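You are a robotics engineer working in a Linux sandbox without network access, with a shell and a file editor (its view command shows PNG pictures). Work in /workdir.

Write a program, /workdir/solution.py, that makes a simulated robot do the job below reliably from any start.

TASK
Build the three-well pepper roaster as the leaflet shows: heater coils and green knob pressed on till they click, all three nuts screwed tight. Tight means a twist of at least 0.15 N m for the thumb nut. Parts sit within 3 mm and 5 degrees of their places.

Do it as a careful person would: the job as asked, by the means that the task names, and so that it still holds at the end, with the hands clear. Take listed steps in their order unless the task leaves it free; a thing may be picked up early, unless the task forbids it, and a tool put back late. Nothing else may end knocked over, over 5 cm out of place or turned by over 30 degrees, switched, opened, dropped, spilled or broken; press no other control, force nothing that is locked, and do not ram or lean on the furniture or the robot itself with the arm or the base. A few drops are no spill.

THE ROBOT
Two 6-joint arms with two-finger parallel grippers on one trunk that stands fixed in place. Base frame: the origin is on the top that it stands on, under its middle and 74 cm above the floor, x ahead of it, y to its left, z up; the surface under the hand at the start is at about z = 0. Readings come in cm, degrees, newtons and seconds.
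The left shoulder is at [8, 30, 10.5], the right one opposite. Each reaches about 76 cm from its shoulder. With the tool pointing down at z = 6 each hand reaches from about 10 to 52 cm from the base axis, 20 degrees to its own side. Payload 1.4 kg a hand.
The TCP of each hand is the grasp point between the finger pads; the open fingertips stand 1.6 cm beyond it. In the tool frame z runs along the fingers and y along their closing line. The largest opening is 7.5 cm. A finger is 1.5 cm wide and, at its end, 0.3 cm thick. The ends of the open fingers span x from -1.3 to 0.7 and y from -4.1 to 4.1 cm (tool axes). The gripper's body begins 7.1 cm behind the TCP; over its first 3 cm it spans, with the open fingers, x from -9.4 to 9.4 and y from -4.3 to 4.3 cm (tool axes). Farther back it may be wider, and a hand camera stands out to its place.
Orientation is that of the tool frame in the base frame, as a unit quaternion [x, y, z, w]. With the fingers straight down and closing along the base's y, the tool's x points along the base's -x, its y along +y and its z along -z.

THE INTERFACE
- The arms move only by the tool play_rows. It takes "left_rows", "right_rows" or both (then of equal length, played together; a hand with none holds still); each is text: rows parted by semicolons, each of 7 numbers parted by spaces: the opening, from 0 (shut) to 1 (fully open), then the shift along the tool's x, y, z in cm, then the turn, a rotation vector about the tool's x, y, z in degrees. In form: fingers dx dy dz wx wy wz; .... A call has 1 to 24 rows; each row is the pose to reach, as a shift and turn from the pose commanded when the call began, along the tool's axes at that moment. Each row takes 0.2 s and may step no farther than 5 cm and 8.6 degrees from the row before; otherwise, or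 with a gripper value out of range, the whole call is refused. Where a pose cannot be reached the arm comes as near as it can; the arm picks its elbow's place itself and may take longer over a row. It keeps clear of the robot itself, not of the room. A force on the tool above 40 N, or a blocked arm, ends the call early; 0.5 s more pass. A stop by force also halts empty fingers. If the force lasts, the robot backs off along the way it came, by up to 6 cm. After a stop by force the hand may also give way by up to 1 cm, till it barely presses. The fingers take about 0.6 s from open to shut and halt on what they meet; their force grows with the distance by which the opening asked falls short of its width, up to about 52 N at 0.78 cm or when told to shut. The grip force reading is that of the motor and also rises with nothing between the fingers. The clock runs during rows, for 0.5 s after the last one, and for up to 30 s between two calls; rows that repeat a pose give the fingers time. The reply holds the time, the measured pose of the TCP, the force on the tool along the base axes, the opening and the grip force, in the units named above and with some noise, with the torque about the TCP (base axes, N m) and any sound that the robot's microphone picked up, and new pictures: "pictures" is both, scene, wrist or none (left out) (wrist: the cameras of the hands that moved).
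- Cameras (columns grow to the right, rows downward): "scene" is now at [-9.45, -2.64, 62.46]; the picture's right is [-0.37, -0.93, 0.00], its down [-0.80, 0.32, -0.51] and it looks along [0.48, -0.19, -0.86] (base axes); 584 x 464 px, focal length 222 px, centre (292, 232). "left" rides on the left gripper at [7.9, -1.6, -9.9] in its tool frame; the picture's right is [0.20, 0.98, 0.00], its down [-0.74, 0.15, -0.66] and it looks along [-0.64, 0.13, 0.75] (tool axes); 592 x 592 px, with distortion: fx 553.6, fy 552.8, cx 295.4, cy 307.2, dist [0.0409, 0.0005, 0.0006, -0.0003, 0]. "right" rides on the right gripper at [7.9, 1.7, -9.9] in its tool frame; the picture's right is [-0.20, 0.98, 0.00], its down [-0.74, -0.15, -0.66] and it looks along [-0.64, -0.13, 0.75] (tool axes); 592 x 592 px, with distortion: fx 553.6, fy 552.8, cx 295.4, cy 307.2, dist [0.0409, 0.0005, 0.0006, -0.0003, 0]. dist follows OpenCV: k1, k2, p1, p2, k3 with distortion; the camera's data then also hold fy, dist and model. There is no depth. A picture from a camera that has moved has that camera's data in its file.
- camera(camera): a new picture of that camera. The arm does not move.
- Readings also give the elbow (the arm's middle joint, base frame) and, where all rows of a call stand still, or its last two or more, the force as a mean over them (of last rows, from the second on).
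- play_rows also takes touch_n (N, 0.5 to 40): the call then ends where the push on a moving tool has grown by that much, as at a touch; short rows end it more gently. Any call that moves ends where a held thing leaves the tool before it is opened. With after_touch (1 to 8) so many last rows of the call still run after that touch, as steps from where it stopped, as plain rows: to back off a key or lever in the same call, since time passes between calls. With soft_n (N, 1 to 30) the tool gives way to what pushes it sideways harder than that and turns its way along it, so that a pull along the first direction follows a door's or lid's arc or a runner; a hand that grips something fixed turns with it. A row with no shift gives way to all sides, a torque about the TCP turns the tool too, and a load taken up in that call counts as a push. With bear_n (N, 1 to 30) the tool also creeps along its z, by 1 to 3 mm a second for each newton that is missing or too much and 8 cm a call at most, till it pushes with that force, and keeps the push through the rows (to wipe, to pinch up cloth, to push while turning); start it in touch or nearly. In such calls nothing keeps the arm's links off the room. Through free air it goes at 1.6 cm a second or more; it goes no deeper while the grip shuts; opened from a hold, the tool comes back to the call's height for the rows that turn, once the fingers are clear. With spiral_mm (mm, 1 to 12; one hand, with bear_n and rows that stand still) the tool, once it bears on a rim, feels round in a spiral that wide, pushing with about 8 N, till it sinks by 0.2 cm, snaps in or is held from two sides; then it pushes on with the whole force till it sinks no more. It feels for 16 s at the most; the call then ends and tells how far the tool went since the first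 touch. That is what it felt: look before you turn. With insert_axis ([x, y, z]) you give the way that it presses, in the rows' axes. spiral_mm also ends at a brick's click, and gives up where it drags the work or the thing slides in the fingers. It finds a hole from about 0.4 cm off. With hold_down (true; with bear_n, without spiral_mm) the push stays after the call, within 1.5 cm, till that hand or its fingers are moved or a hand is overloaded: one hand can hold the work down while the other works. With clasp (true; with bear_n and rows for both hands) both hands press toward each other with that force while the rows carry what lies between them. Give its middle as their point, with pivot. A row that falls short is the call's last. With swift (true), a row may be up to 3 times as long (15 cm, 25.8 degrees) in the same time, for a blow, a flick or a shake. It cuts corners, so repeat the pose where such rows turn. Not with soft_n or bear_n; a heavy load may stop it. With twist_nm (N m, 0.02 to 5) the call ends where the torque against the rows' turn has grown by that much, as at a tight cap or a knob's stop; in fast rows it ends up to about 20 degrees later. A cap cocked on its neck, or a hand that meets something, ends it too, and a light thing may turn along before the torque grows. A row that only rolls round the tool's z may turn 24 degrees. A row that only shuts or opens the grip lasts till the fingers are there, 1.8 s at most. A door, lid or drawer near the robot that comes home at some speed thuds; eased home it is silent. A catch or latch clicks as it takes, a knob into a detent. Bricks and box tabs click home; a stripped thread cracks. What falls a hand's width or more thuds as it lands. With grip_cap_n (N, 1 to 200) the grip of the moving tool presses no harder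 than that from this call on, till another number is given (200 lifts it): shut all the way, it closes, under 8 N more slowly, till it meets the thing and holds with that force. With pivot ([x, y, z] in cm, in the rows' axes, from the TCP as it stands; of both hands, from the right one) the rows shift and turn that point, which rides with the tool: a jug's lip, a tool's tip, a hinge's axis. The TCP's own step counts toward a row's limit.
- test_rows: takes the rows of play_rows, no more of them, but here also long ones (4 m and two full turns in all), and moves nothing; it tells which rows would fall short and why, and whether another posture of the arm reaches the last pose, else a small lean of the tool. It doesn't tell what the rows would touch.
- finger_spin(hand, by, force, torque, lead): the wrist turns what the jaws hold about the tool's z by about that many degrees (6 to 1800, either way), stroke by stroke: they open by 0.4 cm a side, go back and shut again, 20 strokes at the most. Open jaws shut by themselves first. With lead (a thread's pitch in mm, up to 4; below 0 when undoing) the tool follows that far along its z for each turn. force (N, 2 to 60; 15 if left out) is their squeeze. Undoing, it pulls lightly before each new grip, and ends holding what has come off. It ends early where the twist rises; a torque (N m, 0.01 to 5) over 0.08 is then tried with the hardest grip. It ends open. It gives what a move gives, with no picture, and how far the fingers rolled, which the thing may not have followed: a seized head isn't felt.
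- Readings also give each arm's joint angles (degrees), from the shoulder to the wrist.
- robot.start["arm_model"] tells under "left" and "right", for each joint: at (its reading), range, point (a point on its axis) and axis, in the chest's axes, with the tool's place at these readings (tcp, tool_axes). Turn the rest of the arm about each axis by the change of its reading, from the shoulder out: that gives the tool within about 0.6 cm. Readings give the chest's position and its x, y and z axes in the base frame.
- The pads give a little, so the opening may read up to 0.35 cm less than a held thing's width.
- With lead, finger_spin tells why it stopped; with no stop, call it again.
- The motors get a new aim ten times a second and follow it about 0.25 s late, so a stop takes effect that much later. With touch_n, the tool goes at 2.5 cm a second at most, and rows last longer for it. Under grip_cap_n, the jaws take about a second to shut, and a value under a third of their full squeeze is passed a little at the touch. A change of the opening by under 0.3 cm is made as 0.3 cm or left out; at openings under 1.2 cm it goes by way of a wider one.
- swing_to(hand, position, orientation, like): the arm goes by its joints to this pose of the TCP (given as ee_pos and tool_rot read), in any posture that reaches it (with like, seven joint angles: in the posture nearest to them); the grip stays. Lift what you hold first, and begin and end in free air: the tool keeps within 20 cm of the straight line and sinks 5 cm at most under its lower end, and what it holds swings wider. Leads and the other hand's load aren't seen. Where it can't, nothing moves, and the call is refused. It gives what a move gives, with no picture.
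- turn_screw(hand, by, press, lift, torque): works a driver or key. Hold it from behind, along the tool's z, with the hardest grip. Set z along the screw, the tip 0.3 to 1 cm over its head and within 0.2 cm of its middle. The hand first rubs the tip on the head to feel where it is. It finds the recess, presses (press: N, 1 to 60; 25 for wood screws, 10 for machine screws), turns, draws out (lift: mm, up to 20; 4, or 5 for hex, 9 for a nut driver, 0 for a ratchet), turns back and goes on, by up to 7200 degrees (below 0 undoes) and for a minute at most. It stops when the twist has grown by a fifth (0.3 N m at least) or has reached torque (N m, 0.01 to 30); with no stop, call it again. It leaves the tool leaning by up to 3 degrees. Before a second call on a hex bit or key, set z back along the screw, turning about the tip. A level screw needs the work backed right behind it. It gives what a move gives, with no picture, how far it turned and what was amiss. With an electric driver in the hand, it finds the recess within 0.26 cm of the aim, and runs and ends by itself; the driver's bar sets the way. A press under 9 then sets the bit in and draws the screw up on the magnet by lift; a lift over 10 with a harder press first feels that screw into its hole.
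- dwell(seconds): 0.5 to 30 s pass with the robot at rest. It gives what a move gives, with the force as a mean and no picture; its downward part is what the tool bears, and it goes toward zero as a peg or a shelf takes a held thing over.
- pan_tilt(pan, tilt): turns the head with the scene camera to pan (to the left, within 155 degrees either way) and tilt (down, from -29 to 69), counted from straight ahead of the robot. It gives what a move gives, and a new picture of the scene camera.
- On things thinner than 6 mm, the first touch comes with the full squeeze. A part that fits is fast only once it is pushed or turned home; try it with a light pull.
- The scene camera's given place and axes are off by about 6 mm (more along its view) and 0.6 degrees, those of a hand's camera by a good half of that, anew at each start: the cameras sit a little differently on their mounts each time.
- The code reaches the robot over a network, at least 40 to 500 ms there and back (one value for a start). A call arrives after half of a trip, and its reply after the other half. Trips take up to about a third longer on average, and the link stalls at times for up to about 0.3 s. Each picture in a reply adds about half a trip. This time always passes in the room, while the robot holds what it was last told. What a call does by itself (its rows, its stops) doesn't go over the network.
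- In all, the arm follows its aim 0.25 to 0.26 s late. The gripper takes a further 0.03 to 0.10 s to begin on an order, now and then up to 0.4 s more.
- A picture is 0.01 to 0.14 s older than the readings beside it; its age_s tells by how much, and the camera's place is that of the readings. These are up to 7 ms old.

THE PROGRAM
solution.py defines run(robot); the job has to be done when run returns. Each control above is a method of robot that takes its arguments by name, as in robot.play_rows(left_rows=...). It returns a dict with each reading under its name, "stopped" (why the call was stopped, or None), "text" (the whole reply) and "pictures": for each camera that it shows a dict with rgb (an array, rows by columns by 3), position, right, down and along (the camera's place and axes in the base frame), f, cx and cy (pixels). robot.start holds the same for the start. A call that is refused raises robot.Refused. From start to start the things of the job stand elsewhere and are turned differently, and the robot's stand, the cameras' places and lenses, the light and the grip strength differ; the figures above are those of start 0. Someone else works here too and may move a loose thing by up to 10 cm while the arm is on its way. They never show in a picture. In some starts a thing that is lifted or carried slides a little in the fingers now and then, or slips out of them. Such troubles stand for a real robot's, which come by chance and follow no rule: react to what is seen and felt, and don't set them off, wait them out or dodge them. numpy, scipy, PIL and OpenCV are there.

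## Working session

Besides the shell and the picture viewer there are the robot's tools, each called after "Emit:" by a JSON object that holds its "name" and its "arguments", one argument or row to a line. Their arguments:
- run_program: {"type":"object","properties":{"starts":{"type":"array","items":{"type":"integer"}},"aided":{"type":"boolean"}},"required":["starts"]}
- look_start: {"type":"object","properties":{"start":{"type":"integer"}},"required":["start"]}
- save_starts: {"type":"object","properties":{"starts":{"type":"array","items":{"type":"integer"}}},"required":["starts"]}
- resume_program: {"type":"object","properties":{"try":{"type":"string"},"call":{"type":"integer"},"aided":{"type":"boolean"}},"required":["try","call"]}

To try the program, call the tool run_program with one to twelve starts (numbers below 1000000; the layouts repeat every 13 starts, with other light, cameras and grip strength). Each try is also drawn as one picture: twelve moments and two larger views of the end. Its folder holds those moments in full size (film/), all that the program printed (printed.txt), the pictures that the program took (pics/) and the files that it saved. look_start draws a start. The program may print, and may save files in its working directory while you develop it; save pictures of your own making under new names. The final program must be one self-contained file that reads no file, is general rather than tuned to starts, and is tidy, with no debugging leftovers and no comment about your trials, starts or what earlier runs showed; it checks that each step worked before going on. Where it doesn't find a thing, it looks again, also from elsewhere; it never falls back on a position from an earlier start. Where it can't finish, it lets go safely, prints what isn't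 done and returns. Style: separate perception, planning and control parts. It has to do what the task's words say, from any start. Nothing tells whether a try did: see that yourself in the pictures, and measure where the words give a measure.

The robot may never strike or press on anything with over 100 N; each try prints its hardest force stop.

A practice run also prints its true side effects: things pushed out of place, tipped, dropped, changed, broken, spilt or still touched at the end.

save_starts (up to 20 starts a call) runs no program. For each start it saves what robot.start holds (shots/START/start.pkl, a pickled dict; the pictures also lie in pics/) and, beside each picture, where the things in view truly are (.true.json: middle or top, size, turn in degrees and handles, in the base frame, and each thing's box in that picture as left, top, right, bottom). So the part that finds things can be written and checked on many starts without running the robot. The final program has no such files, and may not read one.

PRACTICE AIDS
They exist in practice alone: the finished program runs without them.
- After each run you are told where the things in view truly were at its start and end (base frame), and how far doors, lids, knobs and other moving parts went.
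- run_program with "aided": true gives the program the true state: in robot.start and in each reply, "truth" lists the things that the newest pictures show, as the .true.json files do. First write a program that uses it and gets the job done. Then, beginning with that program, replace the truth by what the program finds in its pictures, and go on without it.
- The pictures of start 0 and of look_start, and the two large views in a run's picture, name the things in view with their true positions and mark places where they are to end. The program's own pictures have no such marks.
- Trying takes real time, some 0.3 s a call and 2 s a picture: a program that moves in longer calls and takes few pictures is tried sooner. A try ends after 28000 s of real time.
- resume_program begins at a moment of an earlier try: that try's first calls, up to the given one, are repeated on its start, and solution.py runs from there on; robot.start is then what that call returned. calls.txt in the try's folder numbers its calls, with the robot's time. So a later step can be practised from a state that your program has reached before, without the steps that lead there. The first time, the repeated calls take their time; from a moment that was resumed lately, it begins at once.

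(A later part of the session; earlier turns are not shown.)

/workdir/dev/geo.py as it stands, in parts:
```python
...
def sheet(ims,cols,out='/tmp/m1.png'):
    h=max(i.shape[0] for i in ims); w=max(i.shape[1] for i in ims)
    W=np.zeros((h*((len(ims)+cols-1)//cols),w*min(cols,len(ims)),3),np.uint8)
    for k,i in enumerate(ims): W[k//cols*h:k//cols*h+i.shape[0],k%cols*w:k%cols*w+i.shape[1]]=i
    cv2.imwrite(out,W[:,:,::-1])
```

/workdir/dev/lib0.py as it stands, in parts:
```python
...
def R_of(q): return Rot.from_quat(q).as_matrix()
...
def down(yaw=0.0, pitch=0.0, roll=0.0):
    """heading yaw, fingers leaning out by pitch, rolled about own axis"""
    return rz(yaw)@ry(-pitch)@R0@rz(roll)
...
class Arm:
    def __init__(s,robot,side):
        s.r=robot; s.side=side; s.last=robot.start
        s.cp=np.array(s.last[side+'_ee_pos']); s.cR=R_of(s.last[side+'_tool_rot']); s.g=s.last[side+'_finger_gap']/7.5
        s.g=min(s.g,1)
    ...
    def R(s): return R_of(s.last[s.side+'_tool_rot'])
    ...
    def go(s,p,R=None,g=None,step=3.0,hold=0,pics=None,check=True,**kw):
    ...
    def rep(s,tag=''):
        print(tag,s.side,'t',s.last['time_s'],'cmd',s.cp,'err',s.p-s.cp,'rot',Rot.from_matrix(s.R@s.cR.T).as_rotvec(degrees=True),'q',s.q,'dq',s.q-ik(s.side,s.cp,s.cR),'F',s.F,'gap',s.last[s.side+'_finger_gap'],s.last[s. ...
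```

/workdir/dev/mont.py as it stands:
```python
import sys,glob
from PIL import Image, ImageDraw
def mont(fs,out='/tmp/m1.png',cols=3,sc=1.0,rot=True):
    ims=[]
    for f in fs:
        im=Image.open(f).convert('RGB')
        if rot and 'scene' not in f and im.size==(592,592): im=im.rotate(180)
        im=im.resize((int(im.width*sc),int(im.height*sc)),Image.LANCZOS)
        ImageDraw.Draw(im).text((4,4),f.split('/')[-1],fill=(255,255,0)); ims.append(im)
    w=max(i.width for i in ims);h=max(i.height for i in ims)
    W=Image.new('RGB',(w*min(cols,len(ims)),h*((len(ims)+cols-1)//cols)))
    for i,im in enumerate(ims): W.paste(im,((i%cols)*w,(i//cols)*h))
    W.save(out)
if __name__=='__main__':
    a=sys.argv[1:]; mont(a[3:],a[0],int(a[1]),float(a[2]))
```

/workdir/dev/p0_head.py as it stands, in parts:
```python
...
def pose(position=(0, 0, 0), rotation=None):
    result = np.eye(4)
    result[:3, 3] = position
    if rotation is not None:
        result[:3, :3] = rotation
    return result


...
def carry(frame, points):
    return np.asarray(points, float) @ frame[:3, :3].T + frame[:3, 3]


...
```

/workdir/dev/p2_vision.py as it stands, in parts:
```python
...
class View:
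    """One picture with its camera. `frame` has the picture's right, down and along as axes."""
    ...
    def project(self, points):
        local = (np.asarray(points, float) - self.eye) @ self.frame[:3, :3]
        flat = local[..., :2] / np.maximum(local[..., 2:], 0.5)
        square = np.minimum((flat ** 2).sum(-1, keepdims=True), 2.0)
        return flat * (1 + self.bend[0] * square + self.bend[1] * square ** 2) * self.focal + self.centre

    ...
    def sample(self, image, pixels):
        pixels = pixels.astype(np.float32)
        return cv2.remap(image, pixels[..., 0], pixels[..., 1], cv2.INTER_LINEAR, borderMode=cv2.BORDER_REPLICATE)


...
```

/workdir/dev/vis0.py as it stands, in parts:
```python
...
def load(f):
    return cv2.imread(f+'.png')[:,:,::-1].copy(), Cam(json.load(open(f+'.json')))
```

Emit:
{"name": "run_program", "arguments": {
  "starts": [8,1]
}}

```text
start 8: the program ran to its end; ended at 93 s after 92 calls; force stops 0; side effects: none; picture: runs/006_start8/film.png
truly, at the start (base frame, cm): roaster base middle [32.6, 5.5, 7.8], turned -91.0 degrees; clay well middle [41.4, 21.9, 5.6], turned -86.0 degrees; clay well middle [37.9, 29.9, 5.6], turned -96.0 degrees; clay well middle [47.8, 34.8, 5.6], turned -101.0 degrees; roaster shell middle [34.1, -16.4, 5.6], turned -87.0 degrees; roaster top plate middle [22.1, -31.3, 1.4], turned -86.0 degrees; well lid middle [18.2, 23.4, 1.6], turned -72.0 degrees; well lid middle [16.4, 32.8, 1.6], turned -78.0 degrees; well lid middle [14.8, 42.6, 1.6], turned -76.0 degrees; heater coil middle [29.4, 20.6, 3.7], turned -92.0 degrees; heater coil middle [28.7, 30.7, 3.7], turned -105.0 degrees; heater coil middle [32.5, 43.6, 3.7], turned -60.0 degrees; thumb nut middle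 [17.6, -7.1, 0.7], turned -77.0 degrees; thumb nut middle [12.7, -8.1, 0.7], turned -80.0 degrees; thumb nut middle [7.5, -10.5, 0.7], turned -73.0 degrees; green knob middle [15.4, 3.6, 0.9], turned -110.0 degrees
truly, at the end (base frame, cm): roaster base middle [32.6, 5.5, 7.8], turned -91.0 degrees; clay well middle [41.4, 21.9, 5.6], turned -86.0 degrees; clay well middle [37.9, 29.9, 5.6], turned -96.0 degrees; clay well middle [47.8, 34.8, 5.6], turned -101.0 degrees; roaster shell middle [34.1, -16.4, 5.6], turned -87.0 degrees; roaster top plate middle [22.1, -31.3, 1.4], turned -86.0 degrees; well lid middle [18.2, 23.4, 1.6], turned -72.0 degrees; well lid middle [16.4, 32.8, 1.6], turned -78.0 degrees; well lid middle [14.8, 42.6, 1.6], turned -76.0 degrees; heater coil middle [29.4, 20.6, 3.7], turned -92.0 degrees; heater coil middle [28.7, 30.7, 3.7], turned -105.0 degrees; heater coil middle [32.5, 43.6, 3.7], turned -60.0 degrees; thumb nut middle [17.6, -7.1, 0.7], turned -77.0 degrees; thumb nut middle [12.7, -8.1, 0.7], turned -80.0 degrees; thumb nut middle [7.5, -10.5, 0.7], turned -73.0 degrees; green knob middle [15.4, 3.6, 0.9], turned -110.0 degrees
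 0. 0. 0.] [ 0.39  0.88 -0.79  0.95  0.72  0.56] [ 0.39  0.88 -0.79  0.95  0.72  0.56]
ramp [-0.12 -0.25  0.25 -0.25 -0.25 -0.25] [ 0.32  0.88 -0.79  0.95  0.54  0.41] [ 0.44  1.13 -1.04  1.2   0.79  0.66]
ramp [-0.25 -0.5   0.5  -0.5  -0.5  -0.5 ] [ 0.17  0.2  -0.08  0.44  0.19  0.12] [ 0.42  0.7  -0.58  0.94  0.69  0.62]
ramp [-0.38 -0.75  0.75 -0.75 -0.75 -0.75] [ 0.11  0.26 -0.13  0.43  0.03 -0.01] [ 0.49  1.01 -0.88  1.18  0.78  0.74]
ramp [-0.5 -1.   1.  -1.  -1.  -1. ] [-0.01 -0.03  0.2   0.03 -0.12  0.02] [ 0.49  0.97 -0.8   1.03  0.88  1.02]
ramp [-0.62 -1.25  1.25 -1.25 -1.25 -1.25] [-0.02 -0.61  0.84 -0.49 -0.13 -0.46] [ 0.6   0.64 -0.41  0.76  1.12  0.79]
ramp [-0.75 -1.5   1.5  -1.5  -1.5  -1.5 ] [-0.32 -0.72  0.77 -0.65 -0.56 -0.88] [ 0.43  0.78 -0.73  0.85  0.94  0.62]
ramp [-0.62 -1.25  1.25 -1.25 -1.25 -1.25] [-0.45 -0.84  0.91 -0.79 -0.86 -0.93] [ 0.17  0.41 -0.34  0.46  0.39  0.32]
ramp [-0.5 -1.   1.  -1.  -1.  -1. ] [-0.46 -0.71  0.73 -0.62 -0.97 -0.91] [ 0.04  0.29 -0.27  0.38  0.03  0.09]
ramp [-0.38 -0.75  0.75 -0.75 -0.75 -0.75] [-0.36 -0.72  0.77 -0.65 -0.81 -0.85] [ 0.01  0.03  0.02  0.1  -0.06 -0.1 ]
ramp [-0.25 -0.5   0.5  -0.5  -0.5  -0.5 ] [-0.36 -0.6   0.65 -0.64 -0.81 -0.85] [-0.11 -0.1   0.15 -0.14 -0.31 -0.35]
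ramp [-0.12 -0.25  0.25 -0.25 -0.25 -0.25] [-0.27 -0.6   0.65 -0.64 -0.76 -0.77] [-0.15 -0.35  0.4  -0.39 -0.51 -0.52]
ramp [0. 0. 0. 0. 0. 0.] [-0.27 -0.6   0.65 -0.64 -0.76 -0.77] [-0.27 -0.6   0.65 -0.64 -0.76 -0.77]
ramp [ 0.12  0.25 -0.25  0.25  0.25  0.25] [-0.09 -0.61  0.65 -0.64 -0.39 -0.46] [-0.22 -0.86  0.9  -0.89 -0.64 -0.71]
ramp [ 0.25  0.5  -0.5   0.5   0.5   0.5 ] [-0.09 -0.34  0.77 -0.56 -0.38 -0.46] [-0.34 -0.84  1.27 -1.06 -0.88 -0.96]
ramp [ 0.38  0.75 -0.75  0.75  0.75  0.75] [ 0.2  -0.34  0.78 -0.56  0.32  0.11] [-0.18 -1.09  1.53 -1.31 -0.43 -0.64]
ramp [ 0.5  1.  -1.   1.   1.   1. ] [ 0.23  0.31 -0.06  0.2   0.23  0.17] [-0.27 -0.69  0.94 -0.8  -0.77 -0.83]
wait [ 0.23  0.25 -0.    0.21  0.23  0.17]
wait [ 0.23  0.28 -0.06  0.23  0.23  0.17]
wait [ 0.26  0.28 -0.06  0.23  0.21  0.08]
1 0.2 mean [ 0.08  0.05  0.09 -0.06  0.04  0.03] sd [0.08 0.2  0.21 0.1  0.06 0.11]
1 0.6 mean [ 0.03  0.01 -0.06 -0.21 -0.13 -0.  ] sd [0.21 0.24 0.4  0.33 0.14 0.11]
1 2 mean [-0.02  0.12  0.01 -0.38 -0.19 -0.13] sd [0.21 0.2  0.3  0.15 0.19 0.15]
4 0.6 mean [ 0.02  0.05  0.34 -0.05 -0.05  0.07] sd [0.14 0.25 0.23 0.21 0.16 0.11]
4 2 mean [ 0.11 -0.07  0.15 -0.14 -0.2  -0.01] sd [0.19 0.28 0.38 0.28 0.19 0.15]

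start 1: the program ran to its end; ended at 87 s after 92 calls; force stops 0; side effects: none; picture: runs/006_start1/film.png
truly, at the start (base frame, cm): roaster base middle [28.4, -15.0, 7.8], turned -90.0 degrees; clay well middle [42.5, 1.4, 5.6], turned -103.0 degrees; clay well middle [43.6, 11.3, 5.6], turned -101.0 degrees; clay well middle [38.6, 20.8, 5.6], turned -77.0 degrees; roaster shell middle [38.5, -40.3, 5.6], turned -109.0 degrees; roaster top plate middle [18.6, -54.0, 1.4], turned -68.0 degrees; well lid middle [14.7, 1.0, 1.6], turned -125.0 degrees; well lid middle [19.0, 11.0, 1.6], turned -99.0 degrees; well lid middle [10.8, 11.4, 1.6], turned -91.0 degrees; heater coil middle [28.4, 2.2, 3.7], turned -82.0 degrees; heater coil middle [31.4, 12.1, 3.7], turned -91.0 degrees; heater coil middle [29.2, 23.5, 3.7], turned -90.0 degrees; thumb nut middle [12.8, -16.1, 0.7], turned -78.0 degrees; thumb nut middle [13.9, -28.8, 0.7], turned -118.0 degrees; thumb nut middle [22.3, -33.5, 0.7], turned -109.0 degrees; green knob middle [13.5, -8.2, 0.9], turned -83.0 degrees
truly, at the end (base frame, cm): roaster base middle [28.4, -15.0, 7.8], turned -90.0 degrees; clay well middle [42.5, 1.4, 5.6], turned -103.0 degrees; clay well middle [43.6, 11.3, 5.6], turned -101.0 degrees; clay well middle [38.6, 20.8, 5.6], turned -77.0 degrees; roaster shell middle [38.5, -40.3, 5.6], turned -109.0 degrees; roaster top plate middle [18.6, -54.0, 1.4], turned -68.0 degrees; well lid middle [14.7, 1.0, 1.6], turned -125.0 degrees; well lid middle [19.0, 11.0, 1.6], turned -99.0 degrees; well lid middle [10.8, 11.4, 1.6], turned -91.0 degrees; heater coil middle [28.4, 2.2, 3.7], turned -82.0 degrees; heater coil middle [31.4, 12.1, 3.7],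 turned -91.0 degrees; heater coil middle [29.2, 23.5, 3.7], turned -90.0 degrees; thumb nut middle [12.8, -16.1, 0.7], turned -78.0 degrees; thumb nut middle [13.9, -28.8, 0.7], turned -118.0 degrees; thumb nut middle [22.3, -33.5, 0.7], turned -109.0 degrees; green knob middle [13.5, -8.2, 0.9], turned -83.0 degrees
mp [0. 0. 0. 0. 0. 0.] [ 0.19  1.03 -0.68  0.94  0.62  0.39] [ 0.19  1.03 -0.68  0.94  0.62  0.39]
ramp [-0.12 -0.25  0.25 -0.25 -0.25 -0.25] [ 0.12  0.6  -0.42  0.5   0.54  0.57] [ 0.24  0.85 -0.67  0.75  0.79  0.82]
ramp [-0.25 -0.5   0.5  -0.5  -0.5  -0.5 ] [ 0.12  0.57 -0.37  0.37  0.42  0.13] [ 0.37  1.07 -0.87  0.87  0.92  0.63]
ramp [-0.38 -0.75  0.75 -0.75 -0.75 -0.75] [ 0.03  0.29 -0.09  0.25  0.13 -0.  ] [ 0.41  1.04 -0.84  1.    0.88  0.75]
ramp [-0.5 -1.   1.  -1.  -1.  -1. ] [-0.31  0.26 -0.1   0.19 -0.46 -0.54] [ 0.19  1.26 -1.1   1.19  0.54  0.46]
ramp [-0.62 -1.25  1.25 -1.25 -1.25 -1.25] [-0.27  0.13  0.04  0.04 -0.47 -0.62] [ 0.36  1.38 -1.21  1.29  0.78  0.63]
ramp [-0.75 -1.5   1.5  -1.5  -1.5  -1.5 ] [-0.44 -0.69  0.91 -0.6  -0.7  -0.84] [ 0.31  0.81 -0.59  0.9   0.8   0.66]
ramp [-0.62 -1.25  1.25 -1.25 -1.25 -1.25] [-0.46 -0.64  0.84 -0.58 -0.72 -0.86] [ 0.16  0.61 -0.41  0.67  0.53  0.39]
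ramp [-0.5 -1.   1.  -1.  -1.  -1. ] [-0.44 -0.65  0.88 -0.61 -0.7  -0.84] [ 0.06  0.35 -0.12  0.39  0.3   0.16]
ramp [-0.38 -0.75  0.75 -0.75 -0.75 -0.75] [-0.44 -0.66  0.91 -0.63 -0.7  -0.84] [-0.07  0.09  0.16  0.12  0.05 -0.09]
ramp [-0.25 -0.5   0.5  -0.5  -0.5  -0.5 ] [-0.33 -0.67  0.95 -0.65 -0.68 -0.86] [-0.08 -0.17  0.45 -0.15 -0.18 -0.36]
ramp [-0.12 -0.25  0.25 -0.25 -0.25 -0.25] [-0.27 -0.67  0.95 -0.66 -0.48 -0.62] [-0.15 -0.42  0.7  -0.41 -0.23 -0.37]
ramp [0. 0. 0. 0. 0. 0.] [-0.27 -0.64  0.9  -0.64 -0.48 -0.62] [-0.27 -0.64  0.9  -0.64 -0.48 -0.62]
ramp [ 0.12  0.25 -0.25  0.25  0.25  0.25] [ 0.01 -0.24  0.42 -0.34 -0.13 -0.07] [-0.11 -0.49  0.67 -0.59 -0.38 -0.32]
ramp [ 0.25  0.5  -0.5   0.5   0.5   0.5 ] [-0.05 -0.18  0.52 -0.36 -0.14 -0.02] [-0.3  -0.68  1.02 -0.86 -0.64 -0.52]
ramp [ 0.38  0.75 -0.75  0.75  0.75  0.75] [-0.03 -0.05  0.27 -0.02 -0.13  0.  ] [-0.41 -0.8   1.02 -0.77 -0.88 -0.75]
ramp [ 0.5  1.  -1.   1.   1.   1. ] [ 0.26  0.41 -0.01  0.16  0.44  0.5 ] [-0.24 -0.59  0.99 -0.84 -0.56 -0.5 ]
wait [0.27 0.35 0.05 0.17 0.58 0.6 ]
wait [0.3  0.36 0.01 0.2  0.59 0.61]
wait [ 0.3   0.39 -0.04  0.22  0.59  0.61]
1 0.2 mean [ 0.07 -0.08  0.16  0.01  0.05  0.11] sd [0.09 0.07 0.27 0.11 0.1  0.1 ]
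1 0.6 mean [-0.01 -0.12 -0.12 -0.12 -0.02  0.05] sd [0.17 0.33 0.39 0.19 0.13 0.15]
1 2 mean [-0.   -0.11 -0.02 -0.24 -0.31 -0.15] sd [0.19 0.22 0.3  0.16 0.15 0.21]
4 0.6 mean [-0.07 -0.14 -0.02 -0.08 -0.05  0.11] sd [0.12 0.23 0.31 0.16 0.18 0.12]
4 2 mean [ 0.02 -0.13  0.01 -0.03 -0.08  0.03] sd [0.08 0.23 0.27 0.22 0.16 0.11]
```

```bash
cd /workdir/runs; cat 006_start8/printed.txt
```

```text
ramp [ 0.12  0.25 -0.25  0.25  0.25  0.25] [ 0.38  0.35 -0.45  0.77  0.05  0.72] [ 0.26  0.1  -0.2   0.52 -0.2   0.47]
ramp [ 0.25  0.5  -0.5   0.5   0.5   0.5 ] [ 0.38  0.35 -0.45  0.77  0.05  0.72] [ 0.13 -0.15  0.05  0.27 -0.45  0.22]
ramp [ 0.38  0.75 -0.75  0.75  0.75  0.75] [ 0.38  0.34 -0.42  0.75  0.05  0.72] [ 0.01 -0.41  0.33 -0.   -0.7  -0.03]
ramp [ 0.5  1.  -1.   1.   1.   1. ] [ 0.45  0.36 -0.43  0.75  0.09  0.78] [-0.05 -0.64  0.57 -0.25 -0.91 -0.22]
ramp [ 0.62  1.25 -1.25  1.25  1.25  1.25] [ 0.49  0.59 -0.42  0.75  0.1   0.82] [-0.13 -0.66  0.83 -0.5  -1.15 -0.43]
ramp [ 0.75  1.5  -1.5   1.5   1.5   1.5 ] [ 0.59  0.76 -0.58  0.87  0.85  0.85] [-0.16 -0.74  0.92 -0.63 -0.65 -0.65]
ramp [ 0.88  1.75 -1.75  1.75  1.75  1.75] [ 0.72  0.79 -0.64  0.9   1.16  1.02] [-0.15 -0.96  1.11 -0.85 -0.59 -0.73]
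ramp [ 1.  2. -2.  2.  2.  2.] [ 0.88  1.45 -1.09  1.17  1.39  1.35] [-0.12 -0.55  0.91 -0.83 -0.61 -0.65]
ramp [ 1.12  2.25 -2.25  2.25  2.25  2.25] [ 0.93  1.43 -1.07  1.17  1.56  1.48] [-0.2  -0.82  1.18 -1.08 -0.69 -0.77]
ramp [ 1.25  2.5  -2.5   2.5   2.5   2.5 ] [ 0.96  1.89 -1.68  1.7   1.84  1.68] [-0.29 -0.61  0.82 -0.8  -0.66 -0.82]
ramp [ 1.12  2.25 -2.25  2.25  2.25  2.25] [ 0.98  1.88 -1.7   1.73  1.88  1.81] [-0.14 -0.37  0.55 -0.52 -0.37 -0.44]
ramp [ 1.  2. -2.  2.  2.  2.] [ 0.94  1.88 -1.7   1.73  1.86  1.77] [-0.06 -0.12  0.3  -0.27 -0.14 -0.23]
ramp [ 0.88  1.75 -1.75  1.75  1.75  1.75] [ 0.94  1.88 -1.7   1.73  1.86  1.77] [ 0.06  0.13  0.05 -0.02  0.11  0.02]
ramp [ 0.75  1.5  -1.5   1.5   1.5   1.5 ] [ 0.8   1.86 -1.71  1.75  1.68  1.68] [ 0.05  0.36 -0.21  0.25  0.18  0.18]
ramp [ 0.62  1.25 -1.25  1.25  1.25  1.25] [ 0.8   1.85 -1.68  1.72  1.68  1.68] [ 0.17  0.6  -0.43  0.47  0.43  0.43]
ramp [ 0.5  1.  -1.   1.   1.   1. ] [ 0.67  1.64 -1.29  1.66  1.65  1.67] [ 0.17  0.64 -0.29  0.66  0.65  0.67]
ramp [ 0.38  0.75 -0.75  0.75  0.75  0.75] [ 0.65  1.43 -0.99  1.35  1.56  1.32] [ 0.28  0.68 -0.24  0.6   0.81  0.57]
ramp [ 0.25  0.5  -0.5   0.5   0.5   0.5 ] [ 0.61  1.3  -0.9   1.13  1.27  1.12] [ 0.36  0.8  -0.4   0.63  0.77  0.62]
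ramp [ 0.12  0.25 -0.25  0.25  0.25  0.25] [ 0.6   1.3  -0.9   1.12  1.12  1.03] [ 0.48  1.05 -0.65  0.87  0.87  0.78]
ramp [0. 0. 0. 0. 0. 0.] [ 0.39  0.88 -0.79  0.95  0.72  0.56] [ 0.39  0.88 -0.79  0.95  0.72  0.56]
ramp [-0.12 -0.25  0.25 -0.25 -0.25 -0.25] [ 0.32  0.88 -0.79  0.95  0.54  0.41] [ 0.44  1.13 -1.04  1.2   0.79  0.66]
ramp [-0.25 -0.5   0.5  -0.5  -0.5  -0.5 ] [ 0.17  0.2  -0.08  0.44  0.19  0.12] [ 0.42  0.7  -0.58  0.94  0.69  0.62]
ramp [-0.38 -0.75  0.75 -0.75 -0.75 -0.75] [ 0.11  0.26 -0.13  0.43  0.03 -0.01] [ 0.49  1.01 -0.88  1.18  0.78  0.74]
ramp [-0.5 -1.   1.  -1.  -1.  -1. ] [-0.01 -0.03  0.2   0.03 -0.12  0.02] [ 0.49  0.97 -0.8   1.03  0.88  1.02]
ramp [-0.62 -1.25  1.25 -1.25 -1.25 -1.25] [-0.02 -0.61  0.84 -0.49 -0.13 -0.46] [ 0.6   0.64 -0.41  0.76  1.12  0.79]
ramp [-0.75 -1.5   1.5  -1.5  -1.5  -1.5 ] [-0.32 -0.72  0.77 -0.65 -0.56 -0.88] [ 0.43  0.78 -0.73  0.85  0.94  0.62]
ramp [-0.62 -1.25  1.25 -1.25 -1.25 -1.25] [-0.45 -0.84  0.91 -0.79 -0.86 -0.93] [ 0.17  0.41 -0.34  0.46  0.39  0.32]
ramp [-0.5 -1.   1.  -1.  -1.  -1. ] [-0.46 -0.71  0.73 -0.62 -0.97 -0.91] [ 0.04  0.29 -0.27  0.38  0.03  0.09]
ramp [-0.38 -0.75  0.75 -0.75 -0.75 -0.75] [-0.36 -0.72  0.77 -0.65 -0.81 -0.85] [ 0.01  0.03  0.02  0.1  -0.06 -0.1 ]
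ramp [-0.25 -0.5   0.5  -0.5  -0.5  -0.5 ] [-0.36 -0.6   0.65 -0.64 -0.81 -0.85] [-0.11 -0.1   0.15 -0.14 -0.31 -0.35]
ramp [-0.12 -0.25  0.25 -0.25 -0.25 -0.25] [-0.27 -0.6   0.65 -0.64 -0.76 -0.77] [-0.15 -0.35  0.4  -0.39 -0.51 -0.52]
ramp [0. 0. 0. 0. 0. 0.] [-0.27 -0.6   0.65 -0.64 -0.76 -0.77] [-0.27 -0.6   0.65 -0.64 -0.76 -0.77]
ramp [ 0.12  0.25 -0.25  0.25  0.25  0.25] [-0.09 -0.61  0.65 -0.64 -0.39 -0.46] [-0.22 -0.86  0.9  -0.89 -0.64 -0.71]
ramp [ 0.25  0.5  -0.5   0.5   0.5   0.5 ] [-0.09 -0.34  0.77 -0.56 -0.38 -0.46] [-0.34 -0.84  1.27 -1.06 -0.88 -0.96]
ramp [ 0.38  0.75 -0.75  0.75  0.75  0.75] [ 0.2  -0.34  0.78 -0.56  0.32  0.11] [-0.18 -1.09  1.53 -1.31 -0.43 -0.64]
ramp [ 0.5  1.  -1.   1.   1.   1. ] [ 0.23  0.31 -0.06  0.2   0.23  0.17] [-0.27 -0.69  0.94 -0.8  -0.77 -0.83]
wait [ 0.23  0.25 -0.    0.21  0.23  0.17]
wait [ 0.23  0.28 -0.06  0.23  0.23  0.17]
wait [ 0.26  0.28 -0.06  0.23  0.21  0.08]
1 0.2 mean [ 0.08  0.05  0.09 -0.06  0.04  0.03] sd [0.08 0.2  0.21 0.1  0.06 0.11]
1 0.6 mean [ 0.03  0.01 -0.06 -0.21 -0.13 -0.  ] sd [0.21 0.24 0.4  0.33 0.14 0.11]
1 2 mean [-0.02  0.12  0.01 -0.38 -0.19 -0.13] sd [0.21 0.2  0.3  0.15 0.19 0.15]
4 0.6 mean [ 0.02  0.05  0.34 -0.05 -0.05  0.07] sd [0.14 0.25 0.23 0.21 0.16 0.11]
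4 2 mean [ 0.11 -0.07  0.15 -0.14 -0.2  -0.01] sd [0.19 0.28 0.38 0.28 0.19 0.15]
```

```bash
cd /workdir/dev
cat > e5.py <<'EOF'
def run(robot):
    L=Arm(robot,'left'); R=Arm(robot,'right')
    log=[]
    def rec(A,tag,r=None):
        r=r or A.last
        log.append(dict(tag=tag,side=A.side,r={k:v for k,v in r.items() if k!='pictures'},pics={k:{a:(b.astype(np.uint8) if a=='rgb' else b) for a,b in v.items()} for k,v in r['pictures'].items()}))
    for A in (L,R):
        A.go(A.cp+[0,0,1]); A.go([39,A.cp[1],20],down(0,18)); A.go([36,A.cp[1],26],down(0,30))
    L.go([25,42,15],down(30,0))
    for g in (1,.6,.3,0):
        L.go(L.cp,g=g,hold=4,pics='wrist'); rec(L,'finger')
    L.go([30,35,24],down(0,25),g=1)
    L.go([34,16,22],down(0,25))
    R.go([28,-8,26],down(80,45))
    for rot,g in ((down(0,25),1),(down(0,25),0),(down(-25,25,70),1),(down(-25,25,70),0.1),(down(-25,25,-110),1)):
        L.go([34,16,22],rot,g=g,hold=4); rec(R,'look',robot.camera(camera='right'))
    L.go([36,29,26],down(0,30))
    R.go([30,-30,24],down(0,25))
    R.go([22,-16,12],down(60,0))
    R.go([13,-5,8],down(100,-10))
    for g in (1,.6,.3,0):
        R.go(R.cp,g=g,hold=4,pics='wrist'); rec(R,'finger')
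    pickle.dump(log,open('log.pkl','wb'))
EOF
sed -i 's/    R.go(\[22,-16,12\],down(60,0))/    R.go([20,-45,20],down(-50,15))/; s/    R.go(\[13,-5,8\],down(100,-10))/    R.go([3,-52,10],down(-100,-15))/' e5.py
cat lib0.py e5.py > ../solution.py
```

```text
(no output)
```

Emit:
{"name": "run_program", "arguments": {
  "starts": [7],
  "aided": true
}}

```text
start 7: the program ran to its end; ended at 60 s after 33 calls; force stops 0; side effects: none; picture: runs/007_start7/film.png
truly, at the start (base frame, cm): roaster base middle [28.4, -25.0, 7.8], turned -90.0 degrees; clay well middle [40.2, -8.4, 5.6], turned -107.0 degrees; clay well middle [37.9, 2.2, 5.6], turned -95.0 degrees; clay well middle [39.5, 12.6, 5.6], turned -117.0 degrees; roaster shell middle [39.0, -50.4, 5.6], turned -97.0 degrees; roaster top plate middle [21.3, -61.7, 1.4], turned -86.0 degrees; well lid middle [16.2, -8.8, 1.6], turned -114.0 degrees; well lid middle [17.9, 2.2, 1.6], turned -101.0 degrees; well lid middle [9.8, 13.2, 1.6], turned -90.0 degrees; heater coil middle [28.3, -8.4, 3.7], turned -88.0 degrees; heater coil middle [28.6, 1.2, 3.7], turned -82.0 degrees; heater coil middle [29.8, 16.6, 3.7], turned -103.0 degrees; thumb nut middle [18.0, -37.4, 0.7], turned -89.0 degrees; green knob middle [13.7, -21.5, 0.9], turned -108.0 degrees; leaflet middle [60.5, -16.0, 13.3], turned -101.0 degrees
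truly, at the end (base frame, cm): roaster base middle [28.4, -25.0, 7.8], turned -90.0 degrees; clay well middle [40.2, -8.4, 5.6], turned -107.0 degrees; clay well middle [37.9, 2.2, 5.6], turned -95.0 degrees; clay well middle [39.5, 12.6, 5.6], turned -117.0 degrees; roaster shell middle [39.0, -50.4, 5.6], turned -97.0 degrees; roaster top plate middle [21.3, -61.7, 1.4], turned -86.0 degrees; well lid middle [16.2, -8.8, 1.6], turned -114.0 degrees; well lid middle [17.9, 2.2, 1.6], turned -101.0 degrees; well lid middle [9.8, 13.2, 1.6], turned -90.0 degrees; heater coil middle [28.3, -8.4, 3.7], turned -88.0 degrees; heater coil middle [28.6, 1.2, 3.7], turned -82.0 degrees; heater coil middle [29.8, 16.6, 3.7], turned -103.0 degrees; thumb nut middle [18.0, -37.4, 0.7], turned -89.0 degrees; thumb nut middle [13.2, -31.6, 0.7], turned -87.0 degrees; green knob middle [13.7, -21.5, 0.9], turned -108.0 degrees
```

```bash
cd /workdir/runs/007_start7/pics; ls *.png | tr '\n' ' '; python3 /workdir/dev/mont.py /tmp/m1.png 3 0.9 $(ls *_right.png | sed -n 2,6p); python3 /workdir/dev/mont.py /tmp/m2.png 4 0.6 $(ls *_left.png | sed -n 2,5p) $(ls *_right.png | sed -n 7,10p)
```

```text
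000_left.png 000_right.png 000_scene.png 009_left.png 010_left.png 012_left.png 013_left.png 020_right.png 022_right.png 025_right.png 027_right.png 031_right.png 038_right.png 039_right.png 041_right.png 042_right.png 
```

View /tmp/m1.png

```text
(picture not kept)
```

View /tmp/m2.png

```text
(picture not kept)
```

```bash
cd /workdir/dev; ls; cat > g6.py <<'EOF'
from geo import *
import pickle,lib0
log=pickle.load(open('../runs/007_start7/log.pkl','rb'))
ims=[]
# rectify the views of the left hand into its own x-z and y-z planes, 1 cm grid
for l,plane,off in ((log[5],'xz',0.0),(log[7],'yz',-1.0),(log[8],'yz',0.0)):
    v=View(l['pics']['right']); r=l['r']; T=pose(r['left_ee_pos'],lib0.R_of(r['left_tool_rot']))
    a,z=np.meshgrid(np.arange(-15,12,0.05),np.arange(-28,4,0.05))
    P=np.stack([a,0*a+off,z],-1) if plane=='xz' else np.stack([0*a+off,a+1.5,z],-1)
    im=(np.clip(v.sample(v.rgb,v.project(carry(T,P)))/160,0,1)**0.6*255).astype(np.uint8).copy()
    for k in range(-14,12,2):
        x=int((k+15-(0 if plane=='xz' else 1.5))*20); cv2.line(im,(x,0),(x,640),(255,0,0) if k==0 else (0,160,255),1); cv2.putText(im,str(k),(x+2,12),0,.4,(255,0,0))
    for k in range(-28,4,2):
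        y=(k+28)*20; cv2.line(im,(0,y),(540,y),(255,0,0) if k==0 else (0,160,255),1); cv2.putText(im,str(k),(2,y-2),0,.4,(255,0,0))
    ims.append(im)
sheet(ims,3)
for l in log:
    if l['tag']=='finger': print(l['side'],l['r'][l['side']+'_finger_gap'],l['r'][l['side']+'_grasp_force'])
EOF
python3 g6.py
```

```text
ba.py
col.py
e1.py
e2.py
e3.py
e4.py
e5.py
g1.py
g2.py
g3.py
g4.py
g5.py
geo.py
kin0.py
lib0.py
mont.py
p0_head.py
p1_shapes.py
p2_vision.py
p3_fit.py
p4_kin.py
vis0.pyTraceback (most recent call last):
  File "/workdir/dev/g6.py", line 7, in <module>
    v=View(l['pics']['right']); r=l['r']; T=pose(r['left_ee_pos'],lib0.R_of(r['left_tool_rot']))
                                                 ~^^^^^^^^^^^^^^^
KeyError: 'left_ee_pos'
```

View /tmp/m1.png

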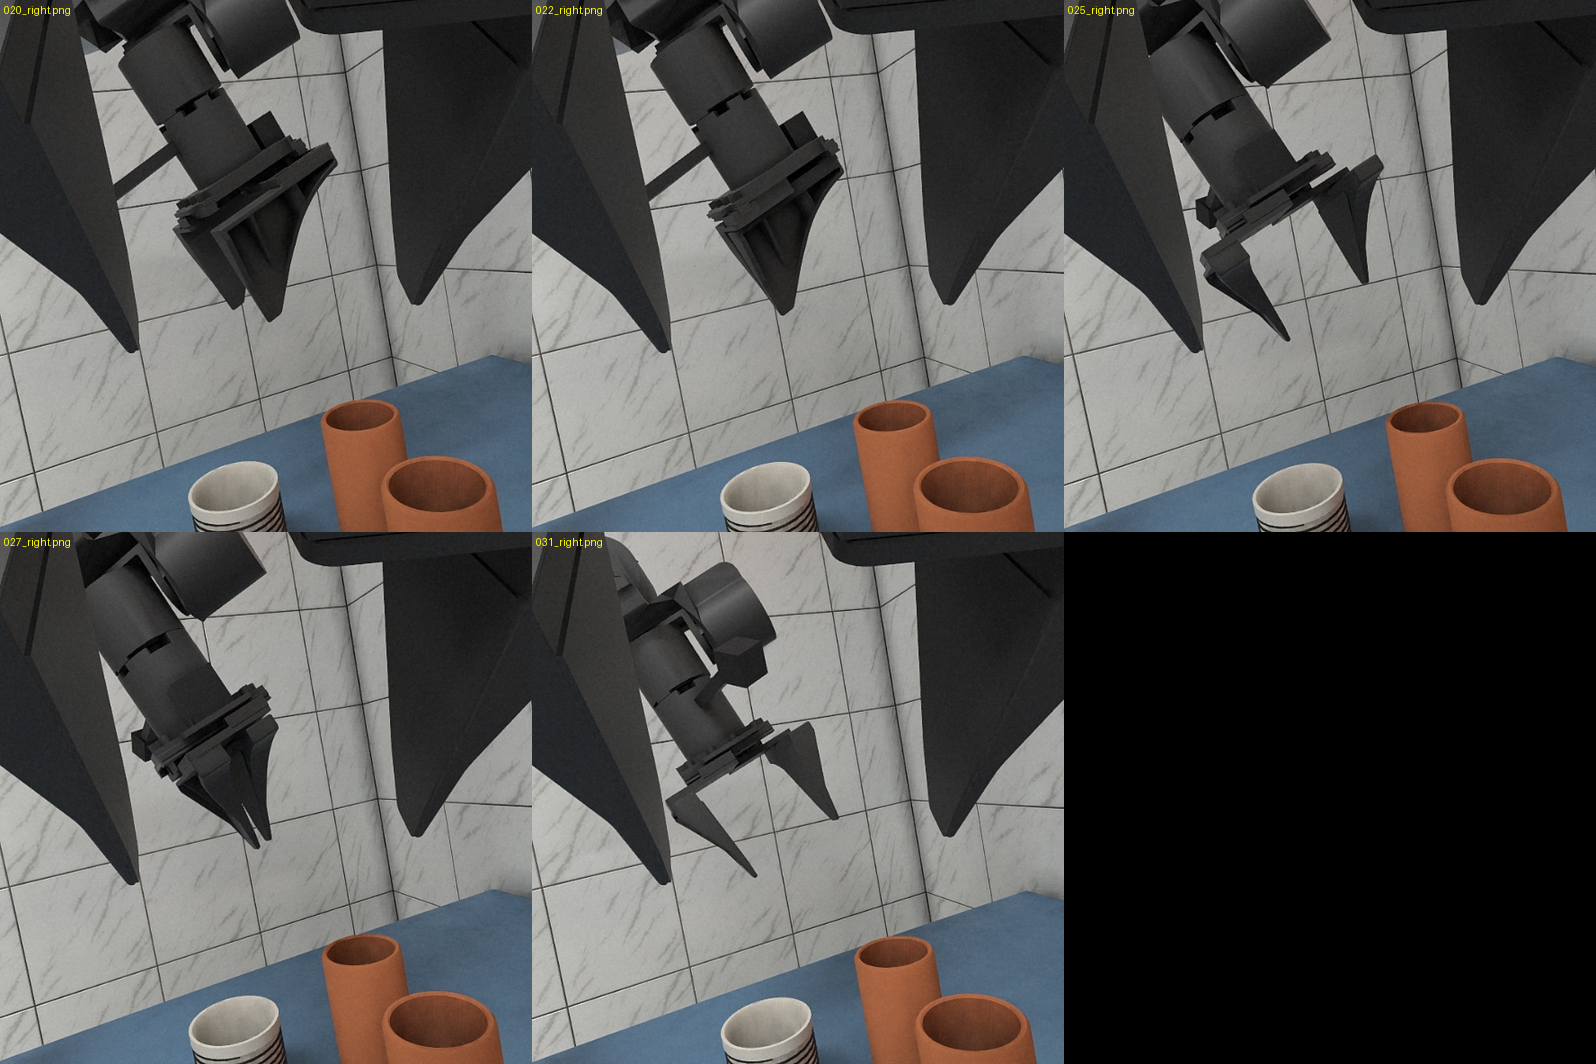

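```bash
cd /workdir/dev; python3 - <<'EOF'
s=open('g6.py').read()
s=s.replace("for l,plane,off in ((log[5],'xz',0.0),(log[7],'yz',-1.0),(log[8],'yz',0.0)):","print(log[5]['r'])\nfor l,plane,off,rot in ((log[5],'xz',0.0,(0,25,0)),(log[7],'yz',-1.0,(-25,25,70)),(log[8],'yz',0.0,(-25,25,-110))):")
s=s.replace("T=pose(r['left_ee_pos'],lib0.R_of(r['left_tool_rot']))","T=pose([34,16,22],lib0.down(*rot))")
open('g6.py','w').write(s)
EOF
python3 g6.py | cut -c1-400
```

```text
{'stopped': None, 'text': 'taken', 'taken': '', 'truth': [{'name': 'roaster base', 'centre': [28.4, -25.0, 7.8], 'size': [18.8, 23.0, 15.6], 'yaw': -90.0, 'tilt': 0, 'foot_top_z': [0.0, 15.6]}, {'name': 'clay well', 'centre': [40.2, -8.4, 5.6], 'size': [6.0, 6.0, 11.2], 'yaw': -107.0, 'tilt': 0, 'foot_top_z': [0.0, 11.2]}, {'name': 'clay well', 'centre': [37.9, 2.2, 5.6], 'size': [6.0, 6.0, 11.2],
left 7.49 0.1
left 4.49 0.1
left 2.31 0.0
left 0.0 44.6
right 7.49 0.1
right 4.49 0.0
right 2.31 0.1
right 0.0 44.9
```

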